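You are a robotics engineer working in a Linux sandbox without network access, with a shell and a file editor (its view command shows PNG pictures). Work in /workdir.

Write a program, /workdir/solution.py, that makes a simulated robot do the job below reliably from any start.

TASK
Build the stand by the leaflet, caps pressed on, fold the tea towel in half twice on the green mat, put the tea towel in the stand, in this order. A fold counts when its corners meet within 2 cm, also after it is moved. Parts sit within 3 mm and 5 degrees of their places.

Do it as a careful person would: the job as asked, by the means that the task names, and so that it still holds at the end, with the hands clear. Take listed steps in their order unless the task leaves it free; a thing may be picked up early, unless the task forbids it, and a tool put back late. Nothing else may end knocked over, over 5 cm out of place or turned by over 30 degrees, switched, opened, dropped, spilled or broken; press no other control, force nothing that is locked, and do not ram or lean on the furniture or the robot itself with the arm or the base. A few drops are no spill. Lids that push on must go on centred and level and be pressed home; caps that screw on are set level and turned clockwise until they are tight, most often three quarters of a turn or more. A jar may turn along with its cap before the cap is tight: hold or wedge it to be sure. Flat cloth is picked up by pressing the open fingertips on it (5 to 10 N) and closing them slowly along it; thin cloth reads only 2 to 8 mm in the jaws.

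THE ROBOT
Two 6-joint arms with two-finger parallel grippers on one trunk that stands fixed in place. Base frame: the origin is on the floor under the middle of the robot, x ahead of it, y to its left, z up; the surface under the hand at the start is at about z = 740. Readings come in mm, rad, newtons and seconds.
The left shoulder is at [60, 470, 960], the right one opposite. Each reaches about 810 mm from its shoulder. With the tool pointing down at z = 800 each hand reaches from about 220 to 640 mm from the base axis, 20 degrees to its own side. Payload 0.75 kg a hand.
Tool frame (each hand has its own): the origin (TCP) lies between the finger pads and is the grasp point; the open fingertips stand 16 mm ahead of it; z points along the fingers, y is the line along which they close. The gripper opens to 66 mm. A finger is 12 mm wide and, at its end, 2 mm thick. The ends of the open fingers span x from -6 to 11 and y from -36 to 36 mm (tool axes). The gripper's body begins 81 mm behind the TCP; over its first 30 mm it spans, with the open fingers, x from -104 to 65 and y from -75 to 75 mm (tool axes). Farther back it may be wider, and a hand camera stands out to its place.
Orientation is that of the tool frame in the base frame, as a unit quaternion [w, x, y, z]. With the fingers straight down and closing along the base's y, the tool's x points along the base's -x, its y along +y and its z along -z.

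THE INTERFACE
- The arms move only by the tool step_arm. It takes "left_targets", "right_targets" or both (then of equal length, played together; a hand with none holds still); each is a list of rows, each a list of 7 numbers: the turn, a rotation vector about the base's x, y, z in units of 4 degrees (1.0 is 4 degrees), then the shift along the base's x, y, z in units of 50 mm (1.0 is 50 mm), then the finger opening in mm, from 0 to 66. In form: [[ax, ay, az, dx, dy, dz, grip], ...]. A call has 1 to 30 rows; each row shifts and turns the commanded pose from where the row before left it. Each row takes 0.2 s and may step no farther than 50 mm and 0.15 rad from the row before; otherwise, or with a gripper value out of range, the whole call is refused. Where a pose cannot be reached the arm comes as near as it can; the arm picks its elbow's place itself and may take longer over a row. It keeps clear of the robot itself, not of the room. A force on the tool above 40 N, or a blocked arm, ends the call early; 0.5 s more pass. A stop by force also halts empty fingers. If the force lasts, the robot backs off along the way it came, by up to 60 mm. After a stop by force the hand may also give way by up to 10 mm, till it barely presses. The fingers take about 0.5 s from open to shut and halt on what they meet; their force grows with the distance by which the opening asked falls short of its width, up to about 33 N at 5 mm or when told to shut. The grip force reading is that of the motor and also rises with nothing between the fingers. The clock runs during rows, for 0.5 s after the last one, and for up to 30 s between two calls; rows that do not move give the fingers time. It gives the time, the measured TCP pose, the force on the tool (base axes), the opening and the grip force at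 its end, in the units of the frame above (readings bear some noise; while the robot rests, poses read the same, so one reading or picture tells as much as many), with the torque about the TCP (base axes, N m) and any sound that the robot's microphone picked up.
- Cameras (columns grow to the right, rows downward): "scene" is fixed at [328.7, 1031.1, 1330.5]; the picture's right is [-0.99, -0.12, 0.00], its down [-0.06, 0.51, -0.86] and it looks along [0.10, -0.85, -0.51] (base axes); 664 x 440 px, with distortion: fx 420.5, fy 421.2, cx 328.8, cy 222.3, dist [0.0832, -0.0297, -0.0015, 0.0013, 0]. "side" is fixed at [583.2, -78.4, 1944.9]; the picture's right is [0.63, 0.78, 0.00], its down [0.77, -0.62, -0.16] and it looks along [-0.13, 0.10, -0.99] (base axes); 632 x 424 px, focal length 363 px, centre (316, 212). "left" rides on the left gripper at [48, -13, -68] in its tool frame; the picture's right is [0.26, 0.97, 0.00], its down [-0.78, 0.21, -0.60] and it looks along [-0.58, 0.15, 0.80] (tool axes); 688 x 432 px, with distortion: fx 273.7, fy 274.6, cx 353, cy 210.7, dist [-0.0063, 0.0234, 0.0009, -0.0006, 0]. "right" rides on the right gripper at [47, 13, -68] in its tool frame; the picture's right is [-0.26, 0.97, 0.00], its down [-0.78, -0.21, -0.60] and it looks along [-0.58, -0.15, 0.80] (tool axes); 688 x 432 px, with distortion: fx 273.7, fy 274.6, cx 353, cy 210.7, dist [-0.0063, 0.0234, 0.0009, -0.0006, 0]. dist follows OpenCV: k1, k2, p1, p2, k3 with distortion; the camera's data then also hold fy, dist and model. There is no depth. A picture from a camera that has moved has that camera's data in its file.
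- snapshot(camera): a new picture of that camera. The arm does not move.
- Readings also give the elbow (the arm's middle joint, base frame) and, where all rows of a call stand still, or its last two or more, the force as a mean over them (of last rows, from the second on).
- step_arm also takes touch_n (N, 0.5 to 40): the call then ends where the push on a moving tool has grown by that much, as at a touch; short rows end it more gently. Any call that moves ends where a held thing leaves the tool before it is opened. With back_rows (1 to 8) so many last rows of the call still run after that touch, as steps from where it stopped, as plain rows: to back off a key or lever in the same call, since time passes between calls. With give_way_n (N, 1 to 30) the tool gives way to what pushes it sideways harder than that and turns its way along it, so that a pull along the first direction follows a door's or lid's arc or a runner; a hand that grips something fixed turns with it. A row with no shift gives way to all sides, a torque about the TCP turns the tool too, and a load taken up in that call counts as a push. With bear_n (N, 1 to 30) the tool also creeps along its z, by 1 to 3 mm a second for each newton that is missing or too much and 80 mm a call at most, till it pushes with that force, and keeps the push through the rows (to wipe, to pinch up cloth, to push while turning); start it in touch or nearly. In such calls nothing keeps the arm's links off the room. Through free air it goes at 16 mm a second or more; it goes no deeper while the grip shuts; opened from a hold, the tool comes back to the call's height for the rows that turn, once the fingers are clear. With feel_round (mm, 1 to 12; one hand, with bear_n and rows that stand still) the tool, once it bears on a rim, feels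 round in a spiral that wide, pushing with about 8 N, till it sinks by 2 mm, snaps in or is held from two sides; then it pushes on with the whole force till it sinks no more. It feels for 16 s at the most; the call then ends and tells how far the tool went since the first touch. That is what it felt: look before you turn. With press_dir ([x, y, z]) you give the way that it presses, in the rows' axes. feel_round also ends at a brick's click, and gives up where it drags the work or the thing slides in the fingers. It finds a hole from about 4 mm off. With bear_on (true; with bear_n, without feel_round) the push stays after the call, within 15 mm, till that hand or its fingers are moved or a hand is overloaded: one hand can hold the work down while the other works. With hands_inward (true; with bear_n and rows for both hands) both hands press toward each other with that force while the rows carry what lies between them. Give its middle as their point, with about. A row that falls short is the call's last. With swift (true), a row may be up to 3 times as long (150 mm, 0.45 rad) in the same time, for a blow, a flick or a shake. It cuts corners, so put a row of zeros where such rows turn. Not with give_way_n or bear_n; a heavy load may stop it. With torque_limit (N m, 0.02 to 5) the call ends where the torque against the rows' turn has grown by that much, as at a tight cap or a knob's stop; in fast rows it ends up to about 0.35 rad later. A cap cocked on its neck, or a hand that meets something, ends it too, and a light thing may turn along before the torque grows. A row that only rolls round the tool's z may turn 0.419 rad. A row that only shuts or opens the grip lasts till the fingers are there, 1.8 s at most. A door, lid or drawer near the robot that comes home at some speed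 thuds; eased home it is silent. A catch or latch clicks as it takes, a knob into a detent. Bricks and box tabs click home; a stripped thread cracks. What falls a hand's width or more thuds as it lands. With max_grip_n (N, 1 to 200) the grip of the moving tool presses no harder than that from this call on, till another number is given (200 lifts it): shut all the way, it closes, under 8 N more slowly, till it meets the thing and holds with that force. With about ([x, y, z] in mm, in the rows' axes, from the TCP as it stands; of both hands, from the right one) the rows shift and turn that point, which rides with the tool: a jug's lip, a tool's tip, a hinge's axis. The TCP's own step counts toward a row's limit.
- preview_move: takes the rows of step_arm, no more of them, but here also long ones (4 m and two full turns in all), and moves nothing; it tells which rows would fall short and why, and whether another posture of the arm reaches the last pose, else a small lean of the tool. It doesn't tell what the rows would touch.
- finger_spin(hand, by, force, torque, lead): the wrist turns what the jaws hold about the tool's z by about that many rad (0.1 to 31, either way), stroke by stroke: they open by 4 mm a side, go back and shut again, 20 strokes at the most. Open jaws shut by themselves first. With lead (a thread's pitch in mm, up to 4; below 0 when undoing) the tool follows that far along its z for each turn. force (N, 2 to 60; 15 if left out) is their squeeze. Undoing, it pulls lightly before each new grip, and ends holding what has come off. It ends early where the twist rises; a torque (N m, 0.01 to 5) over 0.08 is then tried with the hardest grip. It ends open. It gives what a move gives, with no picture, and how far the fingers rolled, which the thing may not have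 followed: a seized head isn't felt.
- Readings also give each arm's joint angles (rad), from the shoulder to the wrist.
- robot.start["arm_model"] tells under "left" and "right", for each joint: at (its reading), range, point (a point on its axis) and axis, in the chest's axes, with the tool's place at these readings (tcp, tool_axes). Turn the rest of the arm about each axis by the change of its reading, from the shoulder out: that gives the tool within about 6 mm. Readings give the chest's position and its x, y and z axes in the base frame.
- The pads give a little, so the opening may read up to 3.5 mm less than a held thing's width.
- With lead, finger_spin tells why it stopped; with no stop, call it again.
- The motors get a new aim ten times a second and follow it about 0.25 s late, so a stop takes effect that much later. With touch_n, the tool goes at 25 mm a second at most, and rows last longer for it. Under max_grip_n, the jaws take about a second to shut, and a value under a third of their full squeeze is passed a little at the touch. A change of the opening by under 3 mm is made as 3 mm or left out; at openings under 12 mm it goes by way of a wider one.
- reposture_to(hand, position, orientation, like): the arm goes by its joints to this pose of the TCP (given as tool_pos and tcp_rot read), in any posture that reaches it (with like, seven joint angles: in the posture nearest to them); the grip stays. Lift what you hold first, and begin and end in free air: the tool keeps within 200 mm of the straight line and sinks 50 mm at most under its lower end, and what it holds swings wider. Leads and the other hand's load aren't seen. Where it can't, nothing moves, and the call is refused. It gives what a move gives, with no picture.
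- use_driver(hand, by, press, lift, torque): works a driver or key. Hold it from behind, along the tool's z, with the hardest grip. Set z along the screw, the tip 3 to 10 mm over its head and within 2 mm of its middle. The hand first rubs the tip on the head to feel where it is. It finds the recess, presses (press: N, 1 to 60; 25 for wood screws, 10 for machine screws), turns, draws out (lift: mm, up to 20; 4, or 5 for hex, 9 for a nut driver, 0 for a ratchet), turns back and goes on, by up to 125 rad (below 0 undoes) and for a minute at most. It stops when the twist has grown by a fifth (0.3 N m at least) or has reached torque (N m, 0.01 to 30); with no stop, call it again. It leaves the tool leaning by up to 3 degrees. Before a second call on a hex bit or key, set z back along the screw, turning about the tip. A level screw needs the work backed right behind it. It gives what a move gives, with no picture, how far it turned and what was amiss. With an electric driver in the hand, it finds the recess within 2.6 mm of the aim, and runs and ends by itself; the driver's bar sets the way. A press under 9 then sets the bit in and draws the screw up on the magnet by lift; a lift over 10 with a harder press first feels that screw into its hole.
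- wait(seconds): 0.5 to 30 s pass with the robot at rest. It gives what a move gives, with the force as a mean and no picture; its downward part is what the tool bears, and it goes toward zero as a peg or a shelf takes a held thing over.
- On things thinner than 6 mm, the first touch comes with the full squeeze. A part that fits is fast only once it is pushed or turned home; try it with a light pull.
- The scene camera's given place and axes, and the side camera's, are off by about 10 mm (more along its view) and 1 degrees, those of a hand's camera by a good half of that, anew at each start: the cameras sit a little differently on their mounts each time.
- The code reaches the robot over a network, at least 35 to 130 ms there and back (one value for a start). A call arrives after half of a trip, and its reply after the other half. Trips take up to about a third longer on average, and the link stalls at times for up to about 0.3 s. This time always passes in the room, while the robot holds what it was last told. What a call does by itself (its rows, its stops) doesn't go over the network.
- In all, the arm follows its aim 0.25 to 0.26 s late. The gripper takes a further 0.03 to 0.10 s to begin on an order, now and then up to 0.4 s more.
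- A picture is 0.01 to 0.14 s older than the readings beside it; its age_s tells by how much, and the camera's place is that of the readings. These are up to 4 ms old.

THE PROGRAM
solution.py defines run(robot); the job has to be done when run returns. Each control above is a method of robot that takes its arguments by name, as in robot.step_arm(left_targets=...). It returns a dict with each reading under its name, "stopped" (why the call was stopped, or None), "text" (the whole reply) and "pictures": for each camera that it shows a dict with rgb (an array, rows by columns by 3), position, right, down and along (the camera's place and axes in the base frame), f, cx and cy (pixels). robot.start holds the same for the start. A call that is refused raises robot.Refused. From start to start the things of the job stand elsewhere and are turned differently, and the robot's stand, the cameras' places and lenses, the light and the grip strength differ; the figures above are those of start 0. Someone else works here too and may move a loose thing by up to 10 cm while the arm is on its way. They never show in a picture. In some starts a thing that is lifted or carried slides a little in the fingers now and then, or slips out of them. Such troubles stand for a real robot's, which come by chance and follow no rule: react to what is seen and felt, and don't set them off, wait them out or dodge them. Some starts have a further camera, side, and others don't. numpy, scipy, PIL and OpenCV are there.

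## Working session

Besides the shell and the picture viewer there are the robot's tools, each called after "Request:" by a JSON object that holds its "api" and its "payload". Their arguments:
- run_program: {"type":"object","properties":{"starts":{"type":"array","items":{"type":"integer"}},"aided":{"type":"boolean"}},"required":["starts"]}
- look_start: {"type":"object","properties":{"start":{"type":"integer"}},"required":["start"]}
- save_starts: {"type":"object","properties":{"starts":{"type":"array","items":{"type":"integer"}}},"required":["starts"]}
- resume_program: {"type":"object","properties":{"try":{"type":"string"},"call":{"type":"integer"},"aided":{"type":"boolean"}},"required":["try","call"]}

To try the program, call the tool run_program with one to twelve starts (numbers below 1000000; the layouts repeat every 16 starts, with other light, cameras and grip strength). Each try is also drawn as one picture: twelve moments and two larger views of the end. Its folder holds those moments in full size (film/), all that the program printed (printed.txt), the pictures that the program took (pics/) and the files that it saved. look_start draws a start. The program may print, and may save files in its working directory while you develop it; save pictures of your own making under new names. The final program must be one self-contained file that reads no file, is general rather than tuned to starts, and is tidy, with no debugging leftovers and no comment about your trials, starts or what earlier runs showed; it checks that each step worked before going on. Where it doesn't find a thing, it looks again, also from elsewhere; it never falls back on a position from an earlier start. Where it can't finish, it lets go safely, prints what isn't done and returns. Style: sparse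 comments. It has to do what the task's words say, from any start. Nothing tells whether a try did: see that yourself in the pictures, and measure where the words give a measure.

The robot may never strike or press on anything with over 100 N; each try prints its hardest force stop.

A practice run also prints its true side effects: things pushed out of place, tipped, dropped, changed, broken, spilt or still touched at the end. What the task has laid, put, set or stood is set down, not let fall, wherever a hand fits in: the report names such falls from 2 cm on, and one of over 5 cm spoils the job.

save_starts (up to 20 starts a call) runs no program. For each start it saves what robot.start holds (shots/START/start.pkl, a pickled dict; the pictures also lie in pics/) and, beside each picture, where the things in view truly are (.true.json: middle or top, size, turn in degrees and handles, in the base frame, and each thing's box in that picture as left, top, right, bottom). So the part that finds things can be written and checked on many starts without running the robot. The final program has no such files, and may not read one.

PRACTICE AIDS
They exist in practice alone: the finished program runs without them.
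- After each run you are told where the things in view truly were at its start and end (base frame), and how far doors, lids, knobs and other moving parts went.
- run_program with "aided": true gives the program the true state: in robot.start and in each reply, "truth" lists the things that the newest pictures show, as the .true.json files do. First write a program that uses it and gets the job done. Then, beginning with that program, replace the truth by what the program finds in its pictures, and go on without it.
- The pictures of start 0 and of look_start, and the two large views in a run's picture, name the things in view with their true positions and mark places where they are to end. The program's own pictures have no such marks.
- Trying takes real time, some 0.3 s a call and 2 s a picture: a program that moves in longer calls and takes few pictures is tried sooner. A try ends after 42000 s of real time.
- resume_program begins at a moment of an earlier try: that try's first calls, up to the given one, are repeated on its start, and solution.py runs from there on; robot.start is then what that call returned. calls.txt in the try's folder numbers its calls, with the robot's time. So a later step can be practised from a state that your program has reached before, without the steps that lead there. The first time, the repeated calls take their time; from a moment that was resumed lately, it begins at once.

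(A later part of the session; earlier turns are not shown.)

```bash
cd /workdir && cat src/h_towel.py; cat dev/t169.py; cat dev/t171.py
```

```text
# ---------------------------------------------------------------- the towel

PINCH, PINCH_AHEAD, PINCH_ASIDE = 48.0, 18.0, 12.0
SCOOP, SCOOPED_HEM, JOG_INSET, LAYER = 64.0, 58.0, 22.0, 0.9
# Stops of the held far edge: x from where it is to end, height, pitch and roll.
LAY_OUT = (120, 238, 35, 0), (65, 208, 30, 0), (0, 183, 22, 0), (-75, 158, 12, 0), (-141, 140, 5, 0)
# Stops of the held closed corner: its place in the stand's frame and the share of its turn.
STOW = (-10, 110, 82, 0), (-17, 25, 80, 0.2), (-6, -52, 72, 0.55), (30, -76, 58, 0.85), (62, -76, 44, 1), (82, -70, 34, 1)
STAND_BOX = [list(itertools.product(np.linspace(-146, 146, 9), (-116, 116), (-12, 0)))]
BUILT_BOX = [list(itertools.product(np.linspace(-146, 146, 9), (-116, 116), (-12, WOOD_TOP)))]
HALF_WIDTH = 68.0


def over(arm, point, heading, pitch=0.0, roll=0.0):
    """The fingertips at point, the hand leaning as far as its reach asks for."""
    point = np.asarray(point, float)
    pose = frame(point, spin(toward(heading) * roll)) @ tip_pose(np.zeros(3), heading, pitch)
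    return leaned(arm, pose, point, 0.12)


def best_pitched(arm, path):
    """path(pitch) at the least pitch that leaves the joints room."""
    options = map(path, sorted(rad(np.arange(-20, 41, 2.5)), key=abs))
    return max(options, key=lambda poses: min(0.1, *map(arm.margin, poses)))


def tips(arm):
    return apply(arm.pose, TIP * UP)


class Folder(Builder):
    """Folds the towel and lays it in the stand."""

    def cloth(self, shots):
        box = BUILT_BOX if self.built else STAND_BOX
        return ClothView([shot.without(box, self.stand) for shot in shots], self.mat)

    def look_over_mat(self):
        shots = []
        for arm in self.arms:
            spots = [np.array([x, self.mat[1, 3] + arm.side * 160, CLOTH]) for x in (310, 460, 600)]
            shots += [self.look(arm, spot, 0, 340, 12, 8) for spot in spots]
            self.rest(arm)
        return self.cloth(shots)

    def lane(self):
        """The y at which the open towel lies on the mat, clear of the stand."""
        clear = max(apply(self.stand, STAND_BOX[0])[:, 1].max() + 222, apply(self.stand, [-DOWEL_X, DOWEL_Y, 0])[1] + 262)
        return np.clip(clear, self.mat[1, 3] + np.clip(-self.mat[1, 3], -15, 15), self.mat[1, 3] + 30)

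    def square_towel(self, ahead):
        """Slides the open towel until it lies square, so far ahead of the mat's middle; returns its pose."""
        for attempt in range(3):
            towel, share = self.look_over_mat().whole(TOWEL)
            home = frame([self.mat[0, 3] + ahead, self.lane(), CLOTH])
            say('TOWEL', towel[:3, 3], float(deg(bearing(towel[:, 0]))), float(share), 'home', home[:3, 3]); peek(self, 'towel')  #dev
            if share < 0.4:
                raise Trouble('the towel does not lie open')
            spots = {arm: np.array([np.clip((home - towel)[0, 3], -60, 45), arm.side * 145, 0]) for arm in self.arms}
            if attempt == 2 or max(norm(apply(home, spot) - apply(towel, spot)) for spot in spots.values()) < 16:
                return towel
            self.slide([towel, shifted(towel, max(22 - self.gap_to_base(towel), 0) * self.stand[:3, 1]), home], spots)

    def gap_to_base(self, towel):
        return apply(inverse(self.stand) @ towel, [[x, -TOWEL[1], 0] for x in (-TOWEL[0], TOWEL[0])])[:, 1].min() - 113

    def hold_down(self, arm, pose):
        self.travel(arm, raised(pose, 70), raised(pose, 21), height=CLOTH + 80, opening=8)
        self.move(arm, pose, speed=30)
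        self.move_together({arm: [pose] * 3}, speed=0, push={arm: -8 * UP})

    def clear_base(self):
        """Parks the price board. A towel that reaches onto the base may cling to it, and is held down meanwhile."""
        self.survey_stand()
        clings = (np.abs(apply(inverse(self.free_towel()) @ self.stand, [0, 113, 0])[:2]) < TOWEL + 3).all()
        if self.board is not None:
            self.rest(self.left)
            self.stand_board_up()
        elif clings:
            spot = at_height(apply(self.stand, [0, 225, 0]), CLOTH)
            heading = self.left.natural_heading(spot)
            spot -= max(norm((spot - self.left.shoulder)[:2]) - 680, 0) * toward(heading)
            self.hold_down(self.left, over(self.left, spot, heading, rad(10)))
        self.park_board(24 if clings else 2)
        peek(self, 'parked')  #dev
        self.move(self.left, raised(self.left.pose, 15), speed=60)
        self.free_hands()

    def free_towel(self):
        """Frees the far corners; returns the towel's pose."""
        for _ in range(3):
            view = self.look_over_mat()
            towel, _ = view.whole(TOWEL)
            peek(self, 'towel')  #dev
            if not any(self.free_corner(arm, view, towel) for arm in self.arms):
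                return towel
        raise Trouble('a corner of the towel is caught')

    def free_corner(self, arm, view, towel):
        """Pulls the far corner on the arm's side out from under the leaflet or the tray; returns whether it had to."""
        corner = towel @ frame([TOWEL[0], arm.side * TOWEL[1], 0])
        beyond, beside = view.covered(corner, arm.side)
        say('   covered', arm.side, beyond, beside)  #dev
        if beside < 22:
            return False
        if beyond > beside:
            self.pry(arm, corner @ frame([-30, -arm.side * 20, 0]))
        x, way = (-60, [-40, 0, 0]) if beyond > beside else (70, [0, -arm.side * 75, 0])
        self.slide([towel, towel, towel @ frame(way)], {hand: np.array([x, hand.side * 160, 0]) for hand in self.arms}, 6)
        return True

    def pry(self, arm, spot):
        """Spreads the fingers: one draws the cloth at spot back along its x, the other keeps what is beyond from following."""
        point, out, widths = spot[:3, 3], spot[:3, 0], np.linspace(12, OPEN, 15)
        upright = tip_pose(np.zeros(3), handy(arm, point, bearing(spot[:, 1])))
        pose = leaned(arm, frame(point, spin(-rad(12) * spot[:3, 1])) @ upright, point, 0.2)
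        apart, push = pose[:3, 1] * np.sign(pose[:3, 1] @ out), {arm: -6 * UP}
        poses = [shifted(pose, width / 2 * apart - max(width - 34, 0) * out) for width in widths]
        self.travel(arm, shifted(poses[0], -100 * pose[:3, 2]), raised(poses[0], 14), opening=widths[0])
        self.settle(arm, within=2)
        self.move(arm, poses[0], speed=30)
        self.move_together({arm: poses[:1] * 2}, speed=0, push=push)
        say('PRY', tips(arm) - apply(arm.goal, TIP * UP), float(deg(np.arccos(-pose[2, 2])))); self.shoot(arm)  #dev
        self.move_together({arm: poses[1:]}, speed=0, grips={arm: OPEN}, push=push)
        say('PRY', tips(arm) - apply(arm.goal, TIP * UP)); self.shoot(arm)  #dev
        self.move(arm, shifted(arm.pose, -20 * pose[:3, 2]), shifted(poses[-1], -100 * pose[:3, 2]), speed=80)
        self.rest(arm)

    def pinch_corner(self, arm, towel):
        """Pinches up the far corner on the arm's side; returns the hand's pitch and how far the corner is ahead of it."""
        guess = towel @ frame([TOWEL[0], arm.side * TOWEL[1], 0])
        for distance, reach in ((210, 40), (280, 70)):
            shot = self.look(arm, apply(guess, [-25, -arm.side * 25, 0]), 0, distance, 13, 12)
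            corner, share = self.cloth([shot]).corner(guess, arm.side, (50, 50), reach)
            say('CORNER', arm.name, corner[:3, 3], float(deg(bearing(corner[:, 0]))), float(share))  #dev
            if share > 0.6:
                break
        if share < 0.4:
            raise Trouble('a corner of the towel is not where it was')
        heading, inward = bearing(corner[:, 0]), -arm.side * corner[:3, 1]
        end = apply(corner, [-PINCH_AHEAD, 0, 0]) + (PINCH_ASIDE + PINCH) * inward
        pitch = least_pitch(arm, end - 8 * corner[:3, 0], heading)
        end -= 10 * pitch * corner[:3, 0]
        start = end - (PINCH / 2 - 1) * inward
        self.travel(arm, tip_pose(start + 70 * UP, heading, pitch), tip_pose(start + 9 * UP, heading, pitch), opening=PINCH)
        self.settle(arm, within=2)
        self.move(arm, tip_pose(start - 6 * UP, heading, pitch), speed=30)
        self.move_together({arm: [tip_pose(end - 6 * UP, heading, pitch)]}, speed=12, pressing=True, grips={arm: 0})
        self.jaws(arm, 0, 2)
        say('PINCH', arm.name, float(deg(pitch)), arm.opening, arm.force, (arm.pose - arm.goal)[:3, 3])  #dev
        self.move(arm, tip_pose(end + 14 * UP, heading, pitch), speed=60)
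        if arm.opening < 1:
            raise Trouble(f'the {arm.name} hand missed the towel')
        return pitch, (corner[:3, 3] - end) @ towel[:3, 0] - 2 * pitch

    def fold_lengthwise(self):
        """Lifts the towel by its far corners, lays half of it toward the robot and the other half back over it."""
        towel = self.square_towel(-42)
        holds = {arm: self.pinch_corner(arm, towel) for arm in self.arms}
        span, length = norm((self.left.goal - self.right.goal)[:2, 3]), 2 * TOWEL[0] - PINCH_AHEAD
        edge = frame([np.clip(460, *self.mat[0, 3] + [-5, 25]), self.lane() - 10, CLOTH])

        def both(*stops):
            return {arm: [over(arm, apply(edge, [x - ahead, arm.side * span / 2, height]), bearing(edge[:, 0]),
                               min(pitch + rad(lean), rad(38)), arm.side * rad(roll)) for x, height, lean, roll in stops]
                    for arm, (pitch, ahead) in holds.items()}

        lift = both((135, length, 35, 0))
        self.move_together({arm: [shifted(arm.goal, [-40, 0, 120])] + lift[arm] for arm in self.arms}, speed=120)
        for _ in range(8):
            span += 8
            self.move_together(both((135, length, 35, 0)))
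            reached = (tips(self.left) - tips(self.right))[1]
            if span - reached > 4:
                break
        span = reached
        say('span', span, self.left.opening, self.right.opening); peek(self, 'hang')  #dev
        self.move_together(both(*LAY_OUT), speed=80)
        edge = shifted(edge, [-8, 10, 0])
        stops = (-125, 105, 10, 0), (-90, 75, 25, 0), (-40, 44, 35, 0)
        corners, seen = apply(edge, [[-26, TOWEL[1], 0], [-26, -TOWEL[1], 0]]), [False, False]
        for look in range(4):
            self.move_together(both(*stops), speed=80)
            for k, arm in enumerate(self.arms):
                view = self.cloth([self.shoot(arm)])
                corner, share = view.corner(frame(corners[k], edge[:3, :3]), arm.side, (16, 30), 14 if seen[k] else 45, 6)
                seen[k] |= share > 0.45
                corners[k] = corner[:3, 3] if share > 0.45 else corners[k] + (0 if seen[k] else 4 * look) * edge[:3, 0]
            c = peek(self, 'edge'); say('FAR edge', corners[:, :2].ravel(), seen, *([] if c is None else ['lower', (corners - c[[0, 1]])[:, :2].ravel()]))  #dev
            edge = frame(corners.mean(0), rz(bearing(corners[0] - corners[1]) - np.pi / 2))
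            if look and all(seen):
                break
            stops = (-10, 28, 28, 0),
        self.strip = edge @ frame([-HALF_WIDTH, 0, 0])
        edge = edge @ frame([2, 1, 0])
        self.move_together(both((0, 24, 5, 15), (1, 8, 0, 7.5)), speed=60)
        self.move_together(both((1, -2, 0, 0)), speed=30)
        span += 64
        self.move_together(both((1, -2, 0, 0)), speed=20, pressing=True, grips=dict.fromkeys(self.arms, PINCH))
        say('released', edge[:2, 3], float(deg(bearing(edge[:, 0]))), *[(arm.pose - arm.goal)[:3, 3] for arm in self.arms])  #dev
        self.move_together({arm: [raised(arm.pose, 15), leaned(arm, raised(arm.goal, 130))] for arm in self.arms}, speed=80)
        peek(self, 'laid1')  #dev
        self.free_hands()

    def slide(self, stops, spots, force=4.0):
        """Presses the fingertips on spots of the towel, {arm: spot}, and takes it, taut, through three level poses."""
        start, between, end = stops

        def poses(height, stretch, *places):
            return {arm: [over(arm, apply(place, spot + [0, arm.side * stretch, height]), 0) for place in places]
                    for arm, spot in spots.items()}

        for arm in spots:
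            self.travel(arm, *poses(45, 0, start)[arm], *poses(14, 0, start)[arm], opening=0)
        self.move_together(poses(2, 0, start), speed=30)
        self.move_together(poses(2, 7, start, *[blend(between, end, share) for share in np.linspace(0, 1, 5)]),
                           speed=50, push=dict.fromkeys(spots, -force * UP))
        say('   slide', *[tips(arm) - apply(end, spot) for arm, spot in spots.items()], float(norm(tips(self.left) - tips(self.right))))  #dev
        for arm in spots:
            arm.goal = arm.pose
        self.move_together({arm: [raised(arm.pose, 15), leaned(arm, raised(arm.pose, 70))] for arm in spots}, speed=80)
        for arm in spots:
            arm.grip = OPEN
            self.rest(arm)

    def measure_end(self, arm, guess):
        """The end of the folded towel near guess, with x pointing out of it, and half its width."""
        for _ in range(2):
            spot = apply(guess, [-15, 0, 0])
            view = self.cloth([self.look(arm, spot, arm.natural_heading(spot), 280, 14, 12)])
            found = [view.corner(guess @ frame([0, side * HALF_WIDTH, 0]), side, (45, 45), 45, 18) for side in (1, -1)]
            (first, second), share = (corner[:3, 3] for corner, _ in found), min(share for _, share in found)
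            say('END', arm.name, first, second, float(norm(first - second)), float(deg(bearing(first - second))) - 90, float(share)); peek(self, 'end')  #dev
            if share > 0.5 and abs(norm(first - second) / 2 - HALF_WIDTH) < 12:
                return frame((first + second) / 2, rz(bearing(first - second) - np.pi / 2)), norm(first - second) / 2
            guess = frame((first + second) / 2, guess[:3, :3])
        raise Trouble('an end of the towel is not where it was')

    def scoop(self, arm, edge):
        """Gathers both layers at an edge, whose x points into the cloth; returns whether the jaws hold them.

        One finger pins them while the other pushes them up into a ridge; the jaws shut on that just off the mat.
        """
        inward, pin, widths = edge[:3, 0], apply(edge, [SCOOP - 6, 0, 0]), np.linspace(SCOOP, 28, 14)
        heading = handy(arm, pin, bearing(edge[:, 1]))
        pitch, push = max(least_pitch(arm, spot, heading) for spot in (pin, edge[:3, 3])), {arm: -10 * UP}
        poses = [frame(pin, spin(np.cross(inward, UP) * rad(3.2 - 2.4 * width / SCOOP)))
                 @ tip_pose(-width / 2 * inward, heading, pitch) for width in widths]
        self.travel(arm, raised(poses[0], 50), raised(poses[0], 14), opening=SCOOP)
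        self.settle(arm, within=2)
        self.move(arm, poses[0], speed=30)
        self.move_together({arm: poses[:1] * 3}, speed=0, push=push)
        say('PRESSED', tips(arm) - apply(arm.goal, TIP * UP), 'tilt', float(deg(arm.pose[2, 1]) * np.sign(arm.pose[:3, 1] @ inward)))  #dev
        self.move_together({arm: poses[1:]}, speed=0, grips={arm: widths[-1]}, push=push)
< truncated lines 257-317 >
...     self.settle(self.left, within=2, tries=3)
            self.move(self.left, *poses[3:5], speed=40)
            say('STROKE', tips(self.left) - apply(self.left.goal, TIP * UP), tips(self.right) - apply(self.right.goal, TIP * UP))  #dev
            self.move(self.left, poses[5])
            peek(self, 'combed')  #dev
        self.move(self.left, shifted(self.left.goal, [0, 80, 60]))
        self.move(self.right, raised(self.right.pose, 15), raised(pin, 66), speed=60)
        peek(self, 'done')  #dev
        self.rest(self.right)

    def flatten_hem(self):
        for lower in (0, 3, 5):
            self.smooth(lower)
            with contextlib.suppress(Trouble):
                self.measure_layers(self.left, self.folded @ frame([*FOLDED, 0]))
                return
            self.rest(self.left)
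        raise Trouble('the hem of the towel does not lie flat')

    def match_corners(self):
        self.even_out(self.left)
        peek(self, 'jogged')  #dev
        self.rest(self.left)

    def measure_layers(self, arm, corner):
        """The open corner of the layers, and how far the top one stops short of it along its y and its x."""
        shots = [self.look(arm, apply(corner, [-15, -10, 0]), bearing(corner[:, 0]), 190, 16, 4)]
        view = StandView(shots, self.mat, self.stand) if corner[2, 3] > BASE else self.cloth(shots)
        found, share = view.corner(corner, 1, (50, 30), 40)
        corner = frame(found[:3, 3], corner[:3, :3])
        end, short = view.shortfall(corner)
        ledge = view.ledge(corner @ frame([0, end - min(short, 45), 0]))
        say('OPEN', arm.name, corner[:2, 3], float(deg(bearing(corner[:, 0]))), float(share), end, 'ledge', float(ledge), 'short', float(short)); peek(self, 'jog')  #dev
        if share < 0.35 or not -9 < short < 45:
            raise Trouble('the layers of the towel do not lie on each other')
        return corner @ frame([0, end, 0]), short, ledge

    def even_out(self, arm):
        """Brings the folded towel's top layer up to the edges of those under it; returns how short its end still is."""
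        corner, short, ledge = self.measure_layers(arm, self.folded @ frame([*FOLDED, 0]))
        stowed = corner[2, 3] > BASE

        def room():
            x, y, _ = apply(inverse(self.stand), corner[:3, 3]) * stowed
            return {'end': x > -99, 'side': y < 76}

        for allowed in (7 if stowed else 10.5, 12.5):
            if ledge > allowed and room()['side']:
                self.jog(arm, corner @ frame([0, -short - 2 * JOG_INSET, 0], rz(-np.pi / 2)), ledge + 4, 4)
                corner, short, ledge = self.measure_layers(arm, corner)
        for _ in range(4):
            # Where much of the lower layers is bare they would buckle against the stop, so it stands on them.
            if short > 15:
                self.jog(arm, corner @ frame([0, 7 - short, 2]), 14, 1.3)
                corner, short, ledge = self.measure_layers(arm, corner)
        for allowed in (5, 7.5, 11.5):
            if short > allowed and room()['end']:
                self.jog(arm, corner, min(short, 15) + (9 if stowed else 7), 4)
                if stowed:
                    peek(self, 'uncombed')  #dev
                    self.comb(arm, corner)
                corner, short, ledge = self.measure_layers(arm, corner)
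        if short > (16 if room()['end'] else 10) or ledge > 17:
            raise Trouble('the corners of the towel do not meet')
        return short

    def drag(self, arm, poses, force, speed, **options):
        """Slides the pressing hand along poses, and then on by as much as friction has held it back."""
        push = {arm: -force * UP}
        self.move_together({arm: poses}, speed, push=push, **options)
        for _ in range(2):
            short = at_height((poses[-1] - arm.pose)[:3, 3], 0)
            say('   drag', short)  #dev
            if 3 < norm(short) < 3.3 * force:
                self.move_together({arm: [shifted(arm.goal, 0.8 * short)]}, 30, push=push, **options)

    def jog(self, arm, corner, travel, layers):
        """Next to a corner, one finger stands beyond it along its y as a stop, and the other rubs the top layer toward that."""
        stop, heading = apply(corner, [-JOG_INSET, 4, -1]), bearing(corner[:, 0])
        widths = np.linspace(10 + travel, 10, 9)
        poses = best_pitched(arm, lambda pitch: [frame(stop, spin(-corner[:3, 0] * layers * LAYER / (width + 2)))
                                                 @ tip_pose(-width / 2 * corner[:3, 1], heading, pitch) for width in widths])
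        if min(map(arm.margin, poses)) < 0:
            return
        self.travel(arm, raised(poses[0], 60), raised(poses[0], 20), opening=widths[0])
        self.settle(arm, within=1.5)
        self.move(arm, poses[0], speed=30)
        self.move_together({arm: poses[:1] * 3}, speed=0, push={arm: -8 * UP})
        self.drag(arm, poses[1:] + poses[-1:], 8, 0, grips={arm: widths[-1]})
        say('JOG', tips(arm) - apply(poses[-1], TIP * UP), float(deg(np.arcsin(-poses[0][2, 0]))), arm.opening); self.shoot(arm)  #dev
        arm.goal = arm.pose
        self.move_together({arm: [raised(arm.pose, 15), raised(arm.pose, 60)]}, speed=40, grips={arm: 30})

    def comb(self, arm, corner):
        """Strokes over hems that a jog has bent up at a corner in the stand, and presses them flat."""
        inset = max(10, apply(inverse(self.stand), corner[:3, 3])[1] - 70)
        points = apply(corner, [[-inset, y, z] for y, z in ((-50, 60), (-50, 16), (-5, 16), (-5, 6))])
        poses = best_pitched(arm, lambda pitch: [tip_pose(point, bearing(corner[:, 0]), pitch) for point in points])
        self.jaws(arm, 0)
        self.move(arm, *poses[:2], speed=80)
        self.settle(arm, within=2, tries=3)
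        self.move(arm, *poses[2:], speed=40)
        self.move_together({arm: poses[-1:] * 3}, speed=0, push={arm: -5 * UP})
        say('COMB', tips(arm) - apply(poses[-1], TIP * UP), arm.force); self.shoot(arm)  #dev
        self.move(arm, raised(arm.pose, 15), raised(arm.pose, 60), speed=60)
        arm.grip = OPEN

    def find_folded(self):
        """Brings the folded towel's pose up to date: x points to its open side and y to its open end."""
        shots = [self.look(self.right, self.folded[:3, 3] + [x, 0, 0], 0.3, 340, 12, 8) for x in (-70, 70)]
        pose, share = self.cloth(shots).whole(FOLDED, bearing(self.folded[:, 0]))
        say('FOLDED', pose[:3, 3], float(deg(bearing(pose[:, 0]))), float(share), 'moved', (inverse(self.folded) @ pose)[:2, 3])  #dev
        if share < 0.4:
            raise Trouble('the folded towel was not found')
        self.folded = pose

    def steer(self, arm, spot, end):
        """Presses the open fingertips on a spot of the folded towel and takes it to another level pose."""
        start = self.folded
        turn = wrap(bearing(end[:, 0]) - bearing(start[:, 0]))
        heading = arm.natural_heading(apply(start, spot)) - 0.2
        stops = [(apply(blend(start, end, share), spot), heading + 1.12 * share * turn) for share in np.linspace(0, 1, 5)]
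        pitch = max(rad(10), *(least_pitch(arm, *stop) for stop in stops))
        poses = [tip_pose(*stop, pitch) for stop in stops]
        self.travel(arm, raised(poses[0], 70), raised(poses[0], 16), opening=OPEN)
        self.move(arm, poses[0], speed=30)
        self.move_together({arm: poses[:1] * 2}, speed=0, push={arm: -12 * UP})
        self.folded = end
        self.drag(arm, poses[1:], 12, 60)
        arm.goal = arm.pose
        self.move(arm, raised(arm.pose, 15), leaned(arm, raised(arm.pose, 120)), speed=80)

    def take_closed_corner(self, arm, bite):
        """Sweeps the corner where both folds meet together from its two sides, and lifts it if the jaws hold it."""
        corner = self.folded @ frame([*-FOLDED, 0]) @ HALF_TURN
        shot = self.look(arm, apply(corner, [-25, -25, 0]), bearing(corner[:, 0]) + 0.8, 230, 13, 12)
        corner, share = self.cloth([shot]).corner(corner, 1, (90, 70), 40, 18)
        say('CLOSED', corner[:3, 3], float(deg(bearing(-corner[:, 0]))), float(share), 'moved', apply(inverse(self.folded), corner[:3, 3])[:2] + FOLDED)  #dev
        if share < 0.35:
            raise Trouble('the closed corner of the towel is not where it was')
        corner = corner @ frame(axes=rz(np.pi / 4))
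        pose, push = tip_pose(apply(corner, [-bite, 0, 0]), bearing(corner[:, 0])), {arm: -8 * UP}
        self.travel(arm, raised(pose, 50), raised(pose, 18), opening=OPEN)
        self.settle(arm, within=1.5)
        self.move(arm, raised(pose, 2), speed=30)
        self.move_together({arm: [pose] * 3}, speed=0, push=push)
        self.move_together({arm: [pose] * 27}, speed=0, grips={arm: 0}, push=push)
        self.jaws(arm, 0, 2)
        say('SCOOP3', np.r_[arm.opening, arm.force, tips(arm) - apply(arm.goal, TIP * UP)]); peek(self, 'stow')  #dev
        self.move(arm, raised(pose, 15), speed=60)
        if arm.opening < 1:
            self.let_go(arm, OPEN)
            return False
        self.move(arm, shifted(pose, 11 * corner[:3, 0] + 80 * UP), speed=60)
        return True

    def stow(self):
        """Draws the towel by its closed corner over the left wall and round into the far right corner of the stand."""
        self.measure_stand()
        arm, ahead = self.right, bearing(self.stand[:, 0])
        way = np.pi / 2 + 0.7 * max(ahead, 0)
        self.find_folded()
        beside = at_height(apply(self.stand, [3, DOWEL_Y, 0]) + 190 * toward(way), CLOTH)
        self.steer(arm, [-20, -35, 4], frame(beside, rz(way - rad(55))))
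        peek(self, 'steered')  #dev
        if not any(self.take_closed_corner(arm, bite) for bite in (21, 25, 18, 29)):
            raise Trouble('the right hand missed the towel')
        first = heading_of(arm.goal)
        turn = wrap(ahead - np.pi / 4 - first)
        for *stop, share in STOW:
            self.move(arm, tip_pose(apply(self.stand, stop), first + share * turn, rad(5)), speed=60)
        self.move_together({arm: [raised(arm.goal, 1)] * 8}, speed=0, grips={arm: 50})
        self.move(arm, raised(arm.goal, 110), speed=80)
        peek(self, 'stowed')  #dev

    def find_stowed(self):
        """Brings the pose of the towel in the stand up to date; returns its corners there, the open one first."""
        ahead = bearing(self.stand[:, 0])
        shots = [self.look(self.right, self.stand[:3, 3], ahead + turn, 330, 16, 8) for turn in (1.3, -0.2)]
        self.folded, share = StandView(shots, self.mat, self.stand).whole(FOLDED, ahead + np.pi / 2)
        outline = [[*FOLDED * signs, 0] for signs in itertools.product((1, -1), repeat=2)]
        corners = apply(inverse(self.stand) @ self.folded, outline)
        say('INSIDE', (inverse(self.stand) @ self.folded)[:2, 3], float(deg(bearing(self.folded[:, 0]))), float(deg(bearing((inverse(self.stand) @ self.folded)[:, 0]))), float(share), corners[:, :2].ravel().round()); peek(self, 'tidy')  #dev
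        if share < 0.3:
            raise Trouble('the towel does not lie in the stand')
        return corners[:, :2]

    def tidy(self):
        """Slides the towel clear of the walls, with room for the fingers at its open end."""
        for attempt in range(4):
            corners = self.find_stowed()
            if (np.abs(corners - [17, 0]) < np.array([110, 87]) + 6 * attempt).all():
                return
            spot = np.clip(apply(inverse(self.stand) @ self.folded, [-15, -25, 4]), [-40, -28, 0], [40, 28, 9])
            self.steer(self.right, apply(inverse(self.folded) @ self.stand, spot), self.stand @ frame([14, -8, 1], rz(rad(90))))
        raise Trouble('the towel does not lie clear of the walls')

    def match_again(self):
        """The drag has shifted the layers, and evening them out takes the towel toward the near wall."""
        for _ in range(2):
            self.tidy()
            if self.even_out(self.right) < 6:
                break
        peek(self, 'rejogged')  #dev
        self.rest(self.right)
import sys,glob,re,json,numpy as np
np.set_printoptions(precision=0,suppress=True)
rows=[]
for r in sys.argv[1:]:
  for d in sorted(glob.glob(f'/workdir/runs/{r}_*')):
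    L=open(d+'/log.txt',errors='ignore').read().split('\n')
    k=[i for i,l in enumerate(L) if re.match(r'PEEK \d+ stowed',l)]
    if not k: continue
    out=[];a=None;last=''
    for l in L[k[0]:]:
        if l.startswith('OPEN'):
            a=np.radians(float(l.split(']')[1].split()[0])); m='s%.0f l%.0f'%(float(l.split()[-1]),float(l.split()[-3]))
        if l.startswith('JOG'): last='J'
        if l.startswith('COMB'): last='C'
        if l.startswith('INSIDE'): last='T'
        if l.startswith('TROUBLE'): out.append('TR')
        if l.startswith('PEEK') and l.split()[2] in('jog','uncombed'):
            c=np.array(json.loads(re.search(r'\[\[.*?\]\]',l)[0]),float); v=c-c[0]
            x=np.array([np.cos(a),np.sin(a),0]); y=np.array([-np.sin(a),np.cos(a),0])
            if l.split()[2]=='uncombed': out.append('E(%d,%d)'%(round(-v[1]@y),v[1,2]))
            else: out.append('%s[%s](%d,%d,%d)'%({'J':'S'}.get(last,last),m,round(-v[1]@y),round(-v[1]@x),v[1,2])); fin=v
    rows.append([-fin[1]@y,-fin[1]@x,fin[1,2],-fin[2]@y,-fin[2]@x,-fin[3]@y,-fin[3]@x])
    print(d[-3:],' '.join(out[:9]),'=%.0f'%np.linalg.norm(fin[:,None]-fin[None],axis=-1).max())
rows=np.array(rows); print(np.median(rows,0).round(1).tolist(),(np.subtract(*np.percentile(rows,[84,16],0))/2).round(1).tolist())
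import sys,glob,re,json,numpy as np
np.set_printoptions(precision=1,suppress=True,linewidth=200)
R={'left':[],'right':[]}
for r in sys.argv[1:]:
  for d in sorted(glob.glob(f'/workdir/runs/{r}_*')):
    L=open(d+'/log.txt',errors='ignore').read().split('\n'); jog=None; c0=None; done=False
    for l in L:
        if l.startswith('STROKE'): done=True
        if not done: continue
        if l.startswith('JOG'): jog=[float(v) for v in l.split(']')[1].split()]+[float(v) for v in l.split('[')[1].split(']')[0].split()]; pre=(hand,a,short,end)
        if l.startswith('OPEN'): hand=l.split()[1]; a=np.radians(float(l.split(']')[1].split()[0])); short=float(l.split()[-1]); end=float(l.split()[-5])
        if l.startswith('PEEK') and '[[' in l:
            c=np.array(json.loads(re.search(r'\[\[.*?\]\]',l)[0]),float)
            if jog is not None:
                h,b,s,e=pre; y=np.array([-np.sin(b),np.cos(b),0]); x=np.array([np.cos(b),np.sin(b),0]); m=(c-c0)@y
                if s<=15 and abs((c-c0)[1]@x)<6 and (h=='left' or 'uncombed' in l):
                    R[h].append([int(d[-3:]),s,e,jog[0],jog[1],np.array(jog[2:5])@y,*m[[0,3,2,1]],*((c0-c0[0])@y)[[3,2,1]],*((c-c[0])@y)[[3,2,1]]])
                jog=None
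            c0=c
print('start short end pitch open handerr | moved L1 L2 L3 L4 | before L2 L3 L4 | after')
for h in R: A=np.array(R[h]); print(h,len(A),np.median(A,0)[1:])
A=np.array(R['right']); A=A[np.argsort(A[:,3])]
for a in A: print(' '.join('%4d'%round(v) for v in a))
```

```bash
cd /workdir && cat dev/t159.py; for s in 385 386; do tail -3 runs/168_start$s/calls.txt | cut -c1-100; grep -c . runs/168_start$s/calls.txt; grep snapshot runs/168_start$s/calls.txt | tail -16 | cut -c1-60 | tr '\n' ';'; echo; done; cat dev/e64.py; cat src/i_run.py
```

```text
# pictures of a final-build run between two robot times: t159.py RUN_startS t0 t1 [scale]
import sys,glob,re,cv2,numpy as np
from lib import grid
d='/workdir/runs/'+sys.argv[1]; t0,t1=map(float,sys.argv[2:4]); sc=float(sys.argv[4]) if len(sys.argv)>4 else 0.45
snaps=[(int(l.split()[0]),float(l.split()[1])) for l in open(d+'/calls.txt') if 'snapshot' in l]
P=[p for p in sorted(glob.glob(d+'/pics/*.png'),key=lambda p:int(p.split('/')[-1].split('_')[0])) if not p.split('/')[-1].startswith('000')]
print(len(snaps),len(P))
sel=[(s,p) for s,p in zip(snaps,P) if t0<=s[1]<=t1]
grid([cv2.imread(p)[...,::-1] for s,p in sel],cols=int(1560/688/sc),scale=sc,labels=['%d %.0fs %s'%(*s,p.split('_')[-1][0]) for s,p in sel]); print(len(sel))
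1107 1920.6 s step_arm
1108 1920.7 s snapshot
1109 1925.0 s step_arm
1109
982 1710.6 s snapshot;985 1713.0 s snapshot;1000 1733.3 s snapshot;1013 1753.0 s snapshot;1017 1759.6 s snapshot;1019 1763.5 s snapshot;1021 1767.7 s snapshot;1023 1769.7 s snapshot;1034 1790.6 s snapshot;1050 1814.2 s snapshot;1070 1862.6 s snapshot;1072 1866.2 s snapshot;1081 1880.5 s snapshot;1083 1884.1 s snapshot;1086 1889.3 s snapshot;1108 1920.7 s snapshot;
1157 2063.9 s step_arm
1158 2064.0 s snapshot
1159 2068.1 s step_arm
1159
1017 1824.3 s snapshot;1034 1847.3 s snapshot;1038 1854.2 s snapshot;1040 1858.2 s snapshot;1042 1862.8 s snapshot;1044 1865.0 s snapshot;1055 1887.2 s snapshot;1078 1935.9 s snapshot;1080 1939.7 s snapshot;1089 1954.8 s snapshot;1091 1958.6 s snapshot;1094 1963.8 s snapshot;1108 1988.8 s snapshot;1121 2008.6 s snapshot;1135 2029.2 s snapshot;1158 2064.0 s snapshot;
def topple(self, way):
    arm = self.right
    pose = self.measure(arm, BOARD, self.board)
    held = self.take(arm, BOARD, pose)
    self.put(arm, held, frame(pose[:3, 3] + 6 * UP, spin(self.stand[:3, 0] * rad(35 * way)) @ pose[:3, :3]), TABLE + 30, wider=40)
    self.rest(arm)
def run(robot):
    try:
        job = Job(robot)
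        steps = job.steps()
        way = {}.get(start_number())
        if way:
            def again():
                job.troubled = True
                steps[11][1]()
            job.work(steps[:11] + [('topple', lambda: topple(job, way)), (steps[11][0], again)])
            job.work(steps[12:] + [('final', lambda: (peek(job, 'final'), None)[1])])
        else:
            job.work(steps + [('final', lambda: (peek(job, 'final'), None)[1])])
        say('END', job.calls, job.clock)
    except Exception:
        say(traceback.format_exc())


# ---------------------------------------------------------------- the whole job

class Job(Folder):
    def steps(self):
        steps = [('calibrating the hands', self.prepare), ('clearing the base', self.clear_base), ('making room', self.make_room)]
        steps += [(f'part {count + 1} of the stand', functools.partial(self.add, count)) for count in range(len(LEAFLET))]
        steps += [(f'cap {count + 1}', functools.partial(self.add_cap, count)) for count in range(len(CAP_SEATS))]
        return steps + [('the first fold', self.fold_lengthwise), ('the second fold', self.fold_across),
                        ('smoothing the hem', self.flatten_hem), ('matching the corners', self.match_corners),
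                        ('putting the towel in the stand', self.stow), ('tidying it there', self.match_again)]

    def make_room(self):
        self.square_towel(22)
        self.free_hands()

    def attempt(self, step):
        """Runs a step; returns what went wrong, if anything did. A picture with nothing to fit gives a numerical error."""
        try:
            step()
        except (Trouble, self.robot.Refused, ValueError, cv2.error) as trouble:
            say('TROUBLE', self.calls, trouble, '|', *[f.name for f in traceback.extract_tb(trouble.__traceback__)[1:]]); peek(self, 'trouble')  #dev
            return trouble
        return None

    def work(self, steps):
        for done, (name, step) in enumerate(steps):
            for self.troubled in [False] + 7 * [True]:
                trouble = self.attempt(step)
                if trouble is None:
                    break
                self.slats, self.caps = [], []
                self.attempt(self.free_hands)
            else:
                print(f'Stopped at {name}: {trouble}. Not done: {", ".join(name for name, _ in steps[done:])}.')
                return
            checkpoint(self, name)  #dev


def run(robot):
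    job = Job(robot)
    job.work(job.steps())
```

```bash
cd /workdir && grep -n "def shortfall" -A32 src/*.py | cut -d- -f3- | cut -c1-150; grep -n "def ledge" -A22 src/*.py | cut -d- -f3- | cut -c1-150
```

```text
src/e_find.py:438:    def shortfall(self, corner):
        """Where along the y of a corner the pile ends, and how far its top layer, told by the red band, stops short of that.

        The band comes after a thin stripe, unless the hem lies turned back.
        """
        along, found, stripe = np.arange(-95.0, 30), [], False
        for inset in (14, 24, 34):
            spots = apply(corner, np.stack(np.broadcast_arrays(np.arange(-3.0, 4)[:, None] - inset, along, 3.0), -1))
            colours = self.shots[0].colour_at(spots)
            band = np.flatnonzero(np.convolve((colours == RED).mean(0), np.ones(8), 'valid') > 6.8)
            if len(band):
                cloth = band[0] + np.flatnonzero(np.isin(colours[:, band[0]:], (PALE, RED, WOOD)).mean(0) > 0.5)
                end = along[cloth[np.argmax(np.r_[np.diff(cloth), 99] > 8)]]
                found.append((end, end - along[band[0]] - BAND))
                stripe |= (colours[:, :band[0]][:, -10:-2] == RED).sum() > 4
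        return max(found, key=lambda pair: pair[1]) if stripe else (0, np.inf)

    def ledge(self, corner):
        """How far the top layer, told by its shadow, stops short of the pile's edge along the x of a corner."""
        shot, across, found = self.shots[0], np.arange(-60, 25, 0.5), []
        spots = apply(corner, np.stack(np.broadcast_arrays(across, -np.arange(4.0, 24)[:, None], 3.0), -1))
        shade = cv2.GaussianBlur(np.log(lookup(shot.smooth[..., 2], shot.project(spots)) + 20), (0, 0), sigmaX=0.8, sigmaY=1.5)
        lengthwise, crosswise = np.abs(np.gradient(shade, 1.0, 0.5))
        colours = shot.colour_at(spots)
        seen = cv2.erode(colours, np.ones((7, 7))) != UNSEEN
        edges = seen & (crosswise > 0.035 + 0.7 * cv2.dilate(lengthwise, np.ones((3, 1))))
        for edge, cloth in zip(edges, np.isin(colours, (PALE, RED, WOOD))):
            if edge.any() and cloth.any():
                found.append(across[cloth][np.argmax(np.r_[np.diff(across[cloth]), 99] > 4)] - across[edge.argmax()])
        return np.median(found or [0])


class StandView(ClothView):
src/e_find.py:455:    def ledge(self, corner):
        """How far the top layer, told by its shadow, stops short of the pile's edge along the x of a corner."""
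        shot, across, found = self.shots[0], np.arange(-60, 25, 0.5), []
        spots = apply(corner, np.stack(np.broadcast_arrays(across, -np.arange(4.0, 24)[:, None], 3.0), -1))
        shade = cv2.GaussianBlur(np.log(lookup(shot.smooth[..., 2], shot.project(spots)) + 20), (0, 0), sigmaX=0.8, sigmaY=1.5)
        lengthwise, crosswise = np.abs(np.gradient(shade, 1.0, 0.5))
        colours = shot.colour_at(spots)
        seen = cv2.erode(colours, np.ones((7, 7))) != UNSEEN
        edges = seen & (crosswise > 0.035 + 0.7 * cv2.dilate(lengthwise, np.ones((3, 1))))
        for edge, cloth in zip(edges, np.isin(colours, (PALE, RED, WOOD))):
            if edge.any() and cloth.any():
                found.append(across[cloth][np.argmax(np.r_[np.diff(across[cloth]), 99] > 4)] - across[edge.argmax()])
        return np.median(found or [0])


class StandView(ClothView):
    """Cloth in the stand, whose floor is pale too, but greyer."""

    level = BASE + 1.0

    def __init__(self, shots, mat, stand):
        super().__init__(shots, mat)
        self.region = stand[:2, 3] - 210, stand[:2, 3] + 210
```

```bash
cd /workdir/dev && python3 t159.py 168_start385 1880 1930 0.75 && cp ../view/a.png ../view/b.png && python3 t159.py 168_start386 1960 2070 0.75
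```

```text
229 229
4
225 225
5
```

View /workdir/view/b.png

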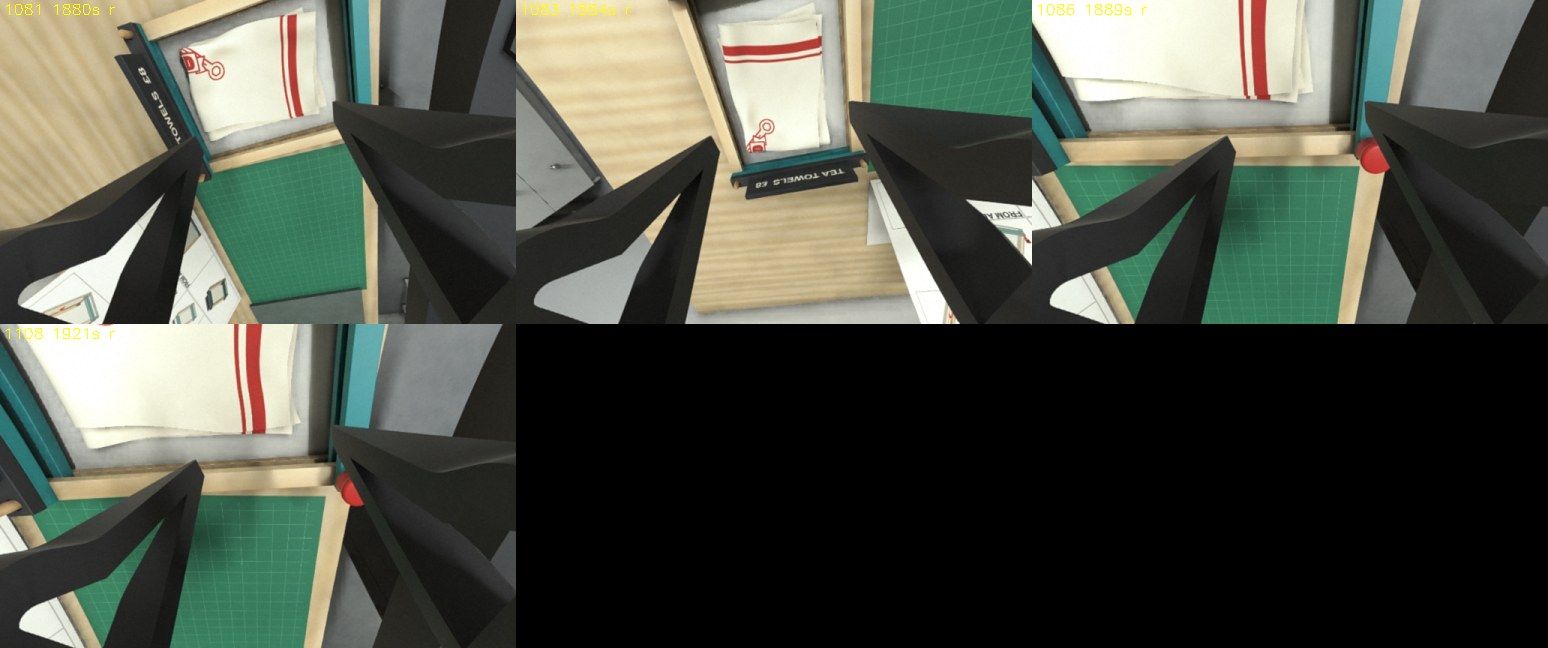

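View /workdir/view/a.png

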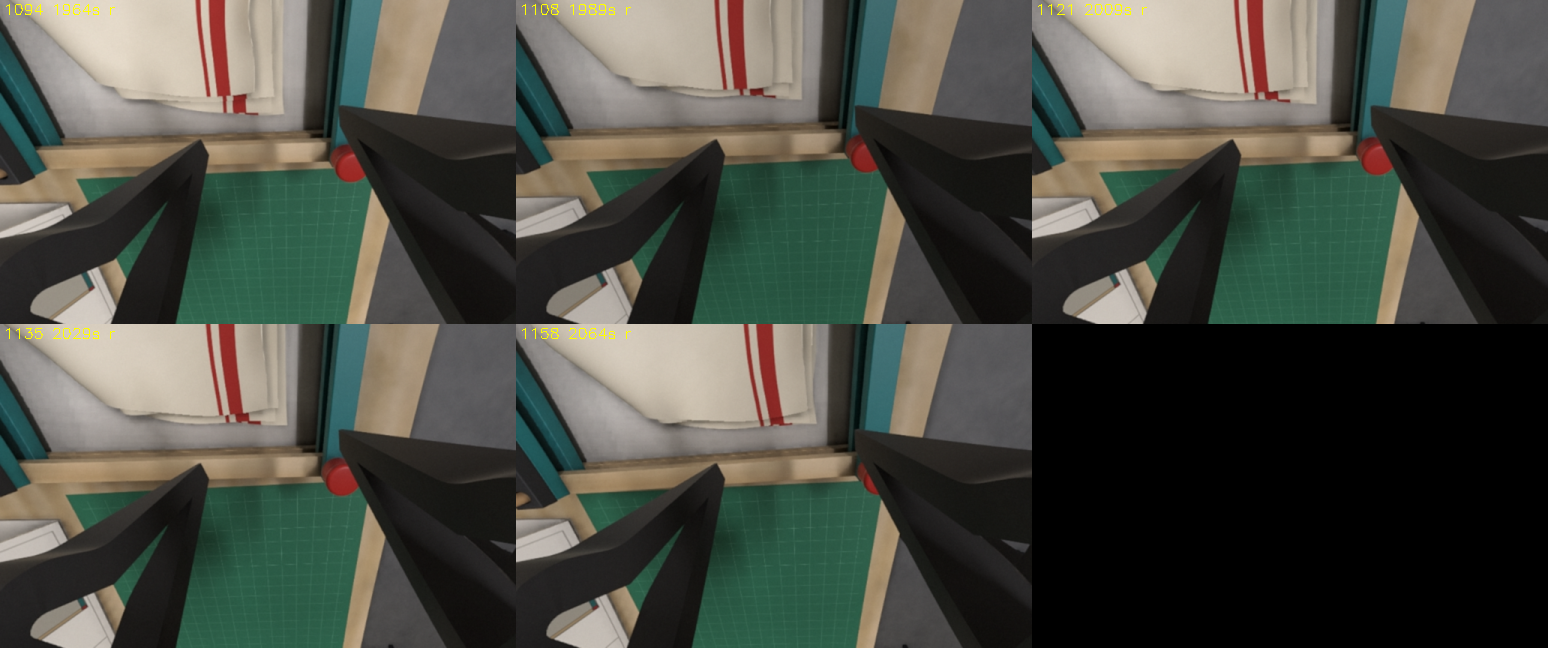

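```bash
cd /workdir && python3 - <<'E'
s=open('dev/e73.py').read()
a=s.index('    def trial(self):'); b=s.index('def run(robot)')
s=s[:a]+'''    def trial(self):
        arm = self.right
        self.variant = (6, 13, 10)
        self.tidy()
        corner, short, ledge = self.measure_layers(arm, self.folded @ frame([*FOLDED, 0]))
        for extra in (9, *[(14, 18), (18, 14)][start_number() % 2]):
            if ledge > 7:
                self.jog(arm, corner @ frame([0, -short - 2 * JOG_INSET, 0], rz(-np.pi / 2)), ledge + 4, 4)
                corner, short, ledge = self.measure_layers(arm, corner)
            for _ in range(3):
                if short > 17:
                    self.jog(arm, corner @ frame([0, 7 - short, 2]), 14, 1.3)
                    corner, short, ledge = self.measure_layers(arm, corner)
            if short < 1: break
            self.jog(arm, corner, min(short + extra, 25), 4)
            peek(self, 'uncombed')
            self.comb(arm, corner)
            corner, short, ledge = self.measure_layers(arm, corner)

'''+s[b:]
open('dev/e74.py','w').write(s)
E
sed -i 's/out\[:9\]/out[:14]/' dev/t169.py
python3 dev/build.py dev/devtools.py dev/e74.py && python3 -c "import ast;ast.parse(open('solution.py').read())"
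```

```text
(no output)
```

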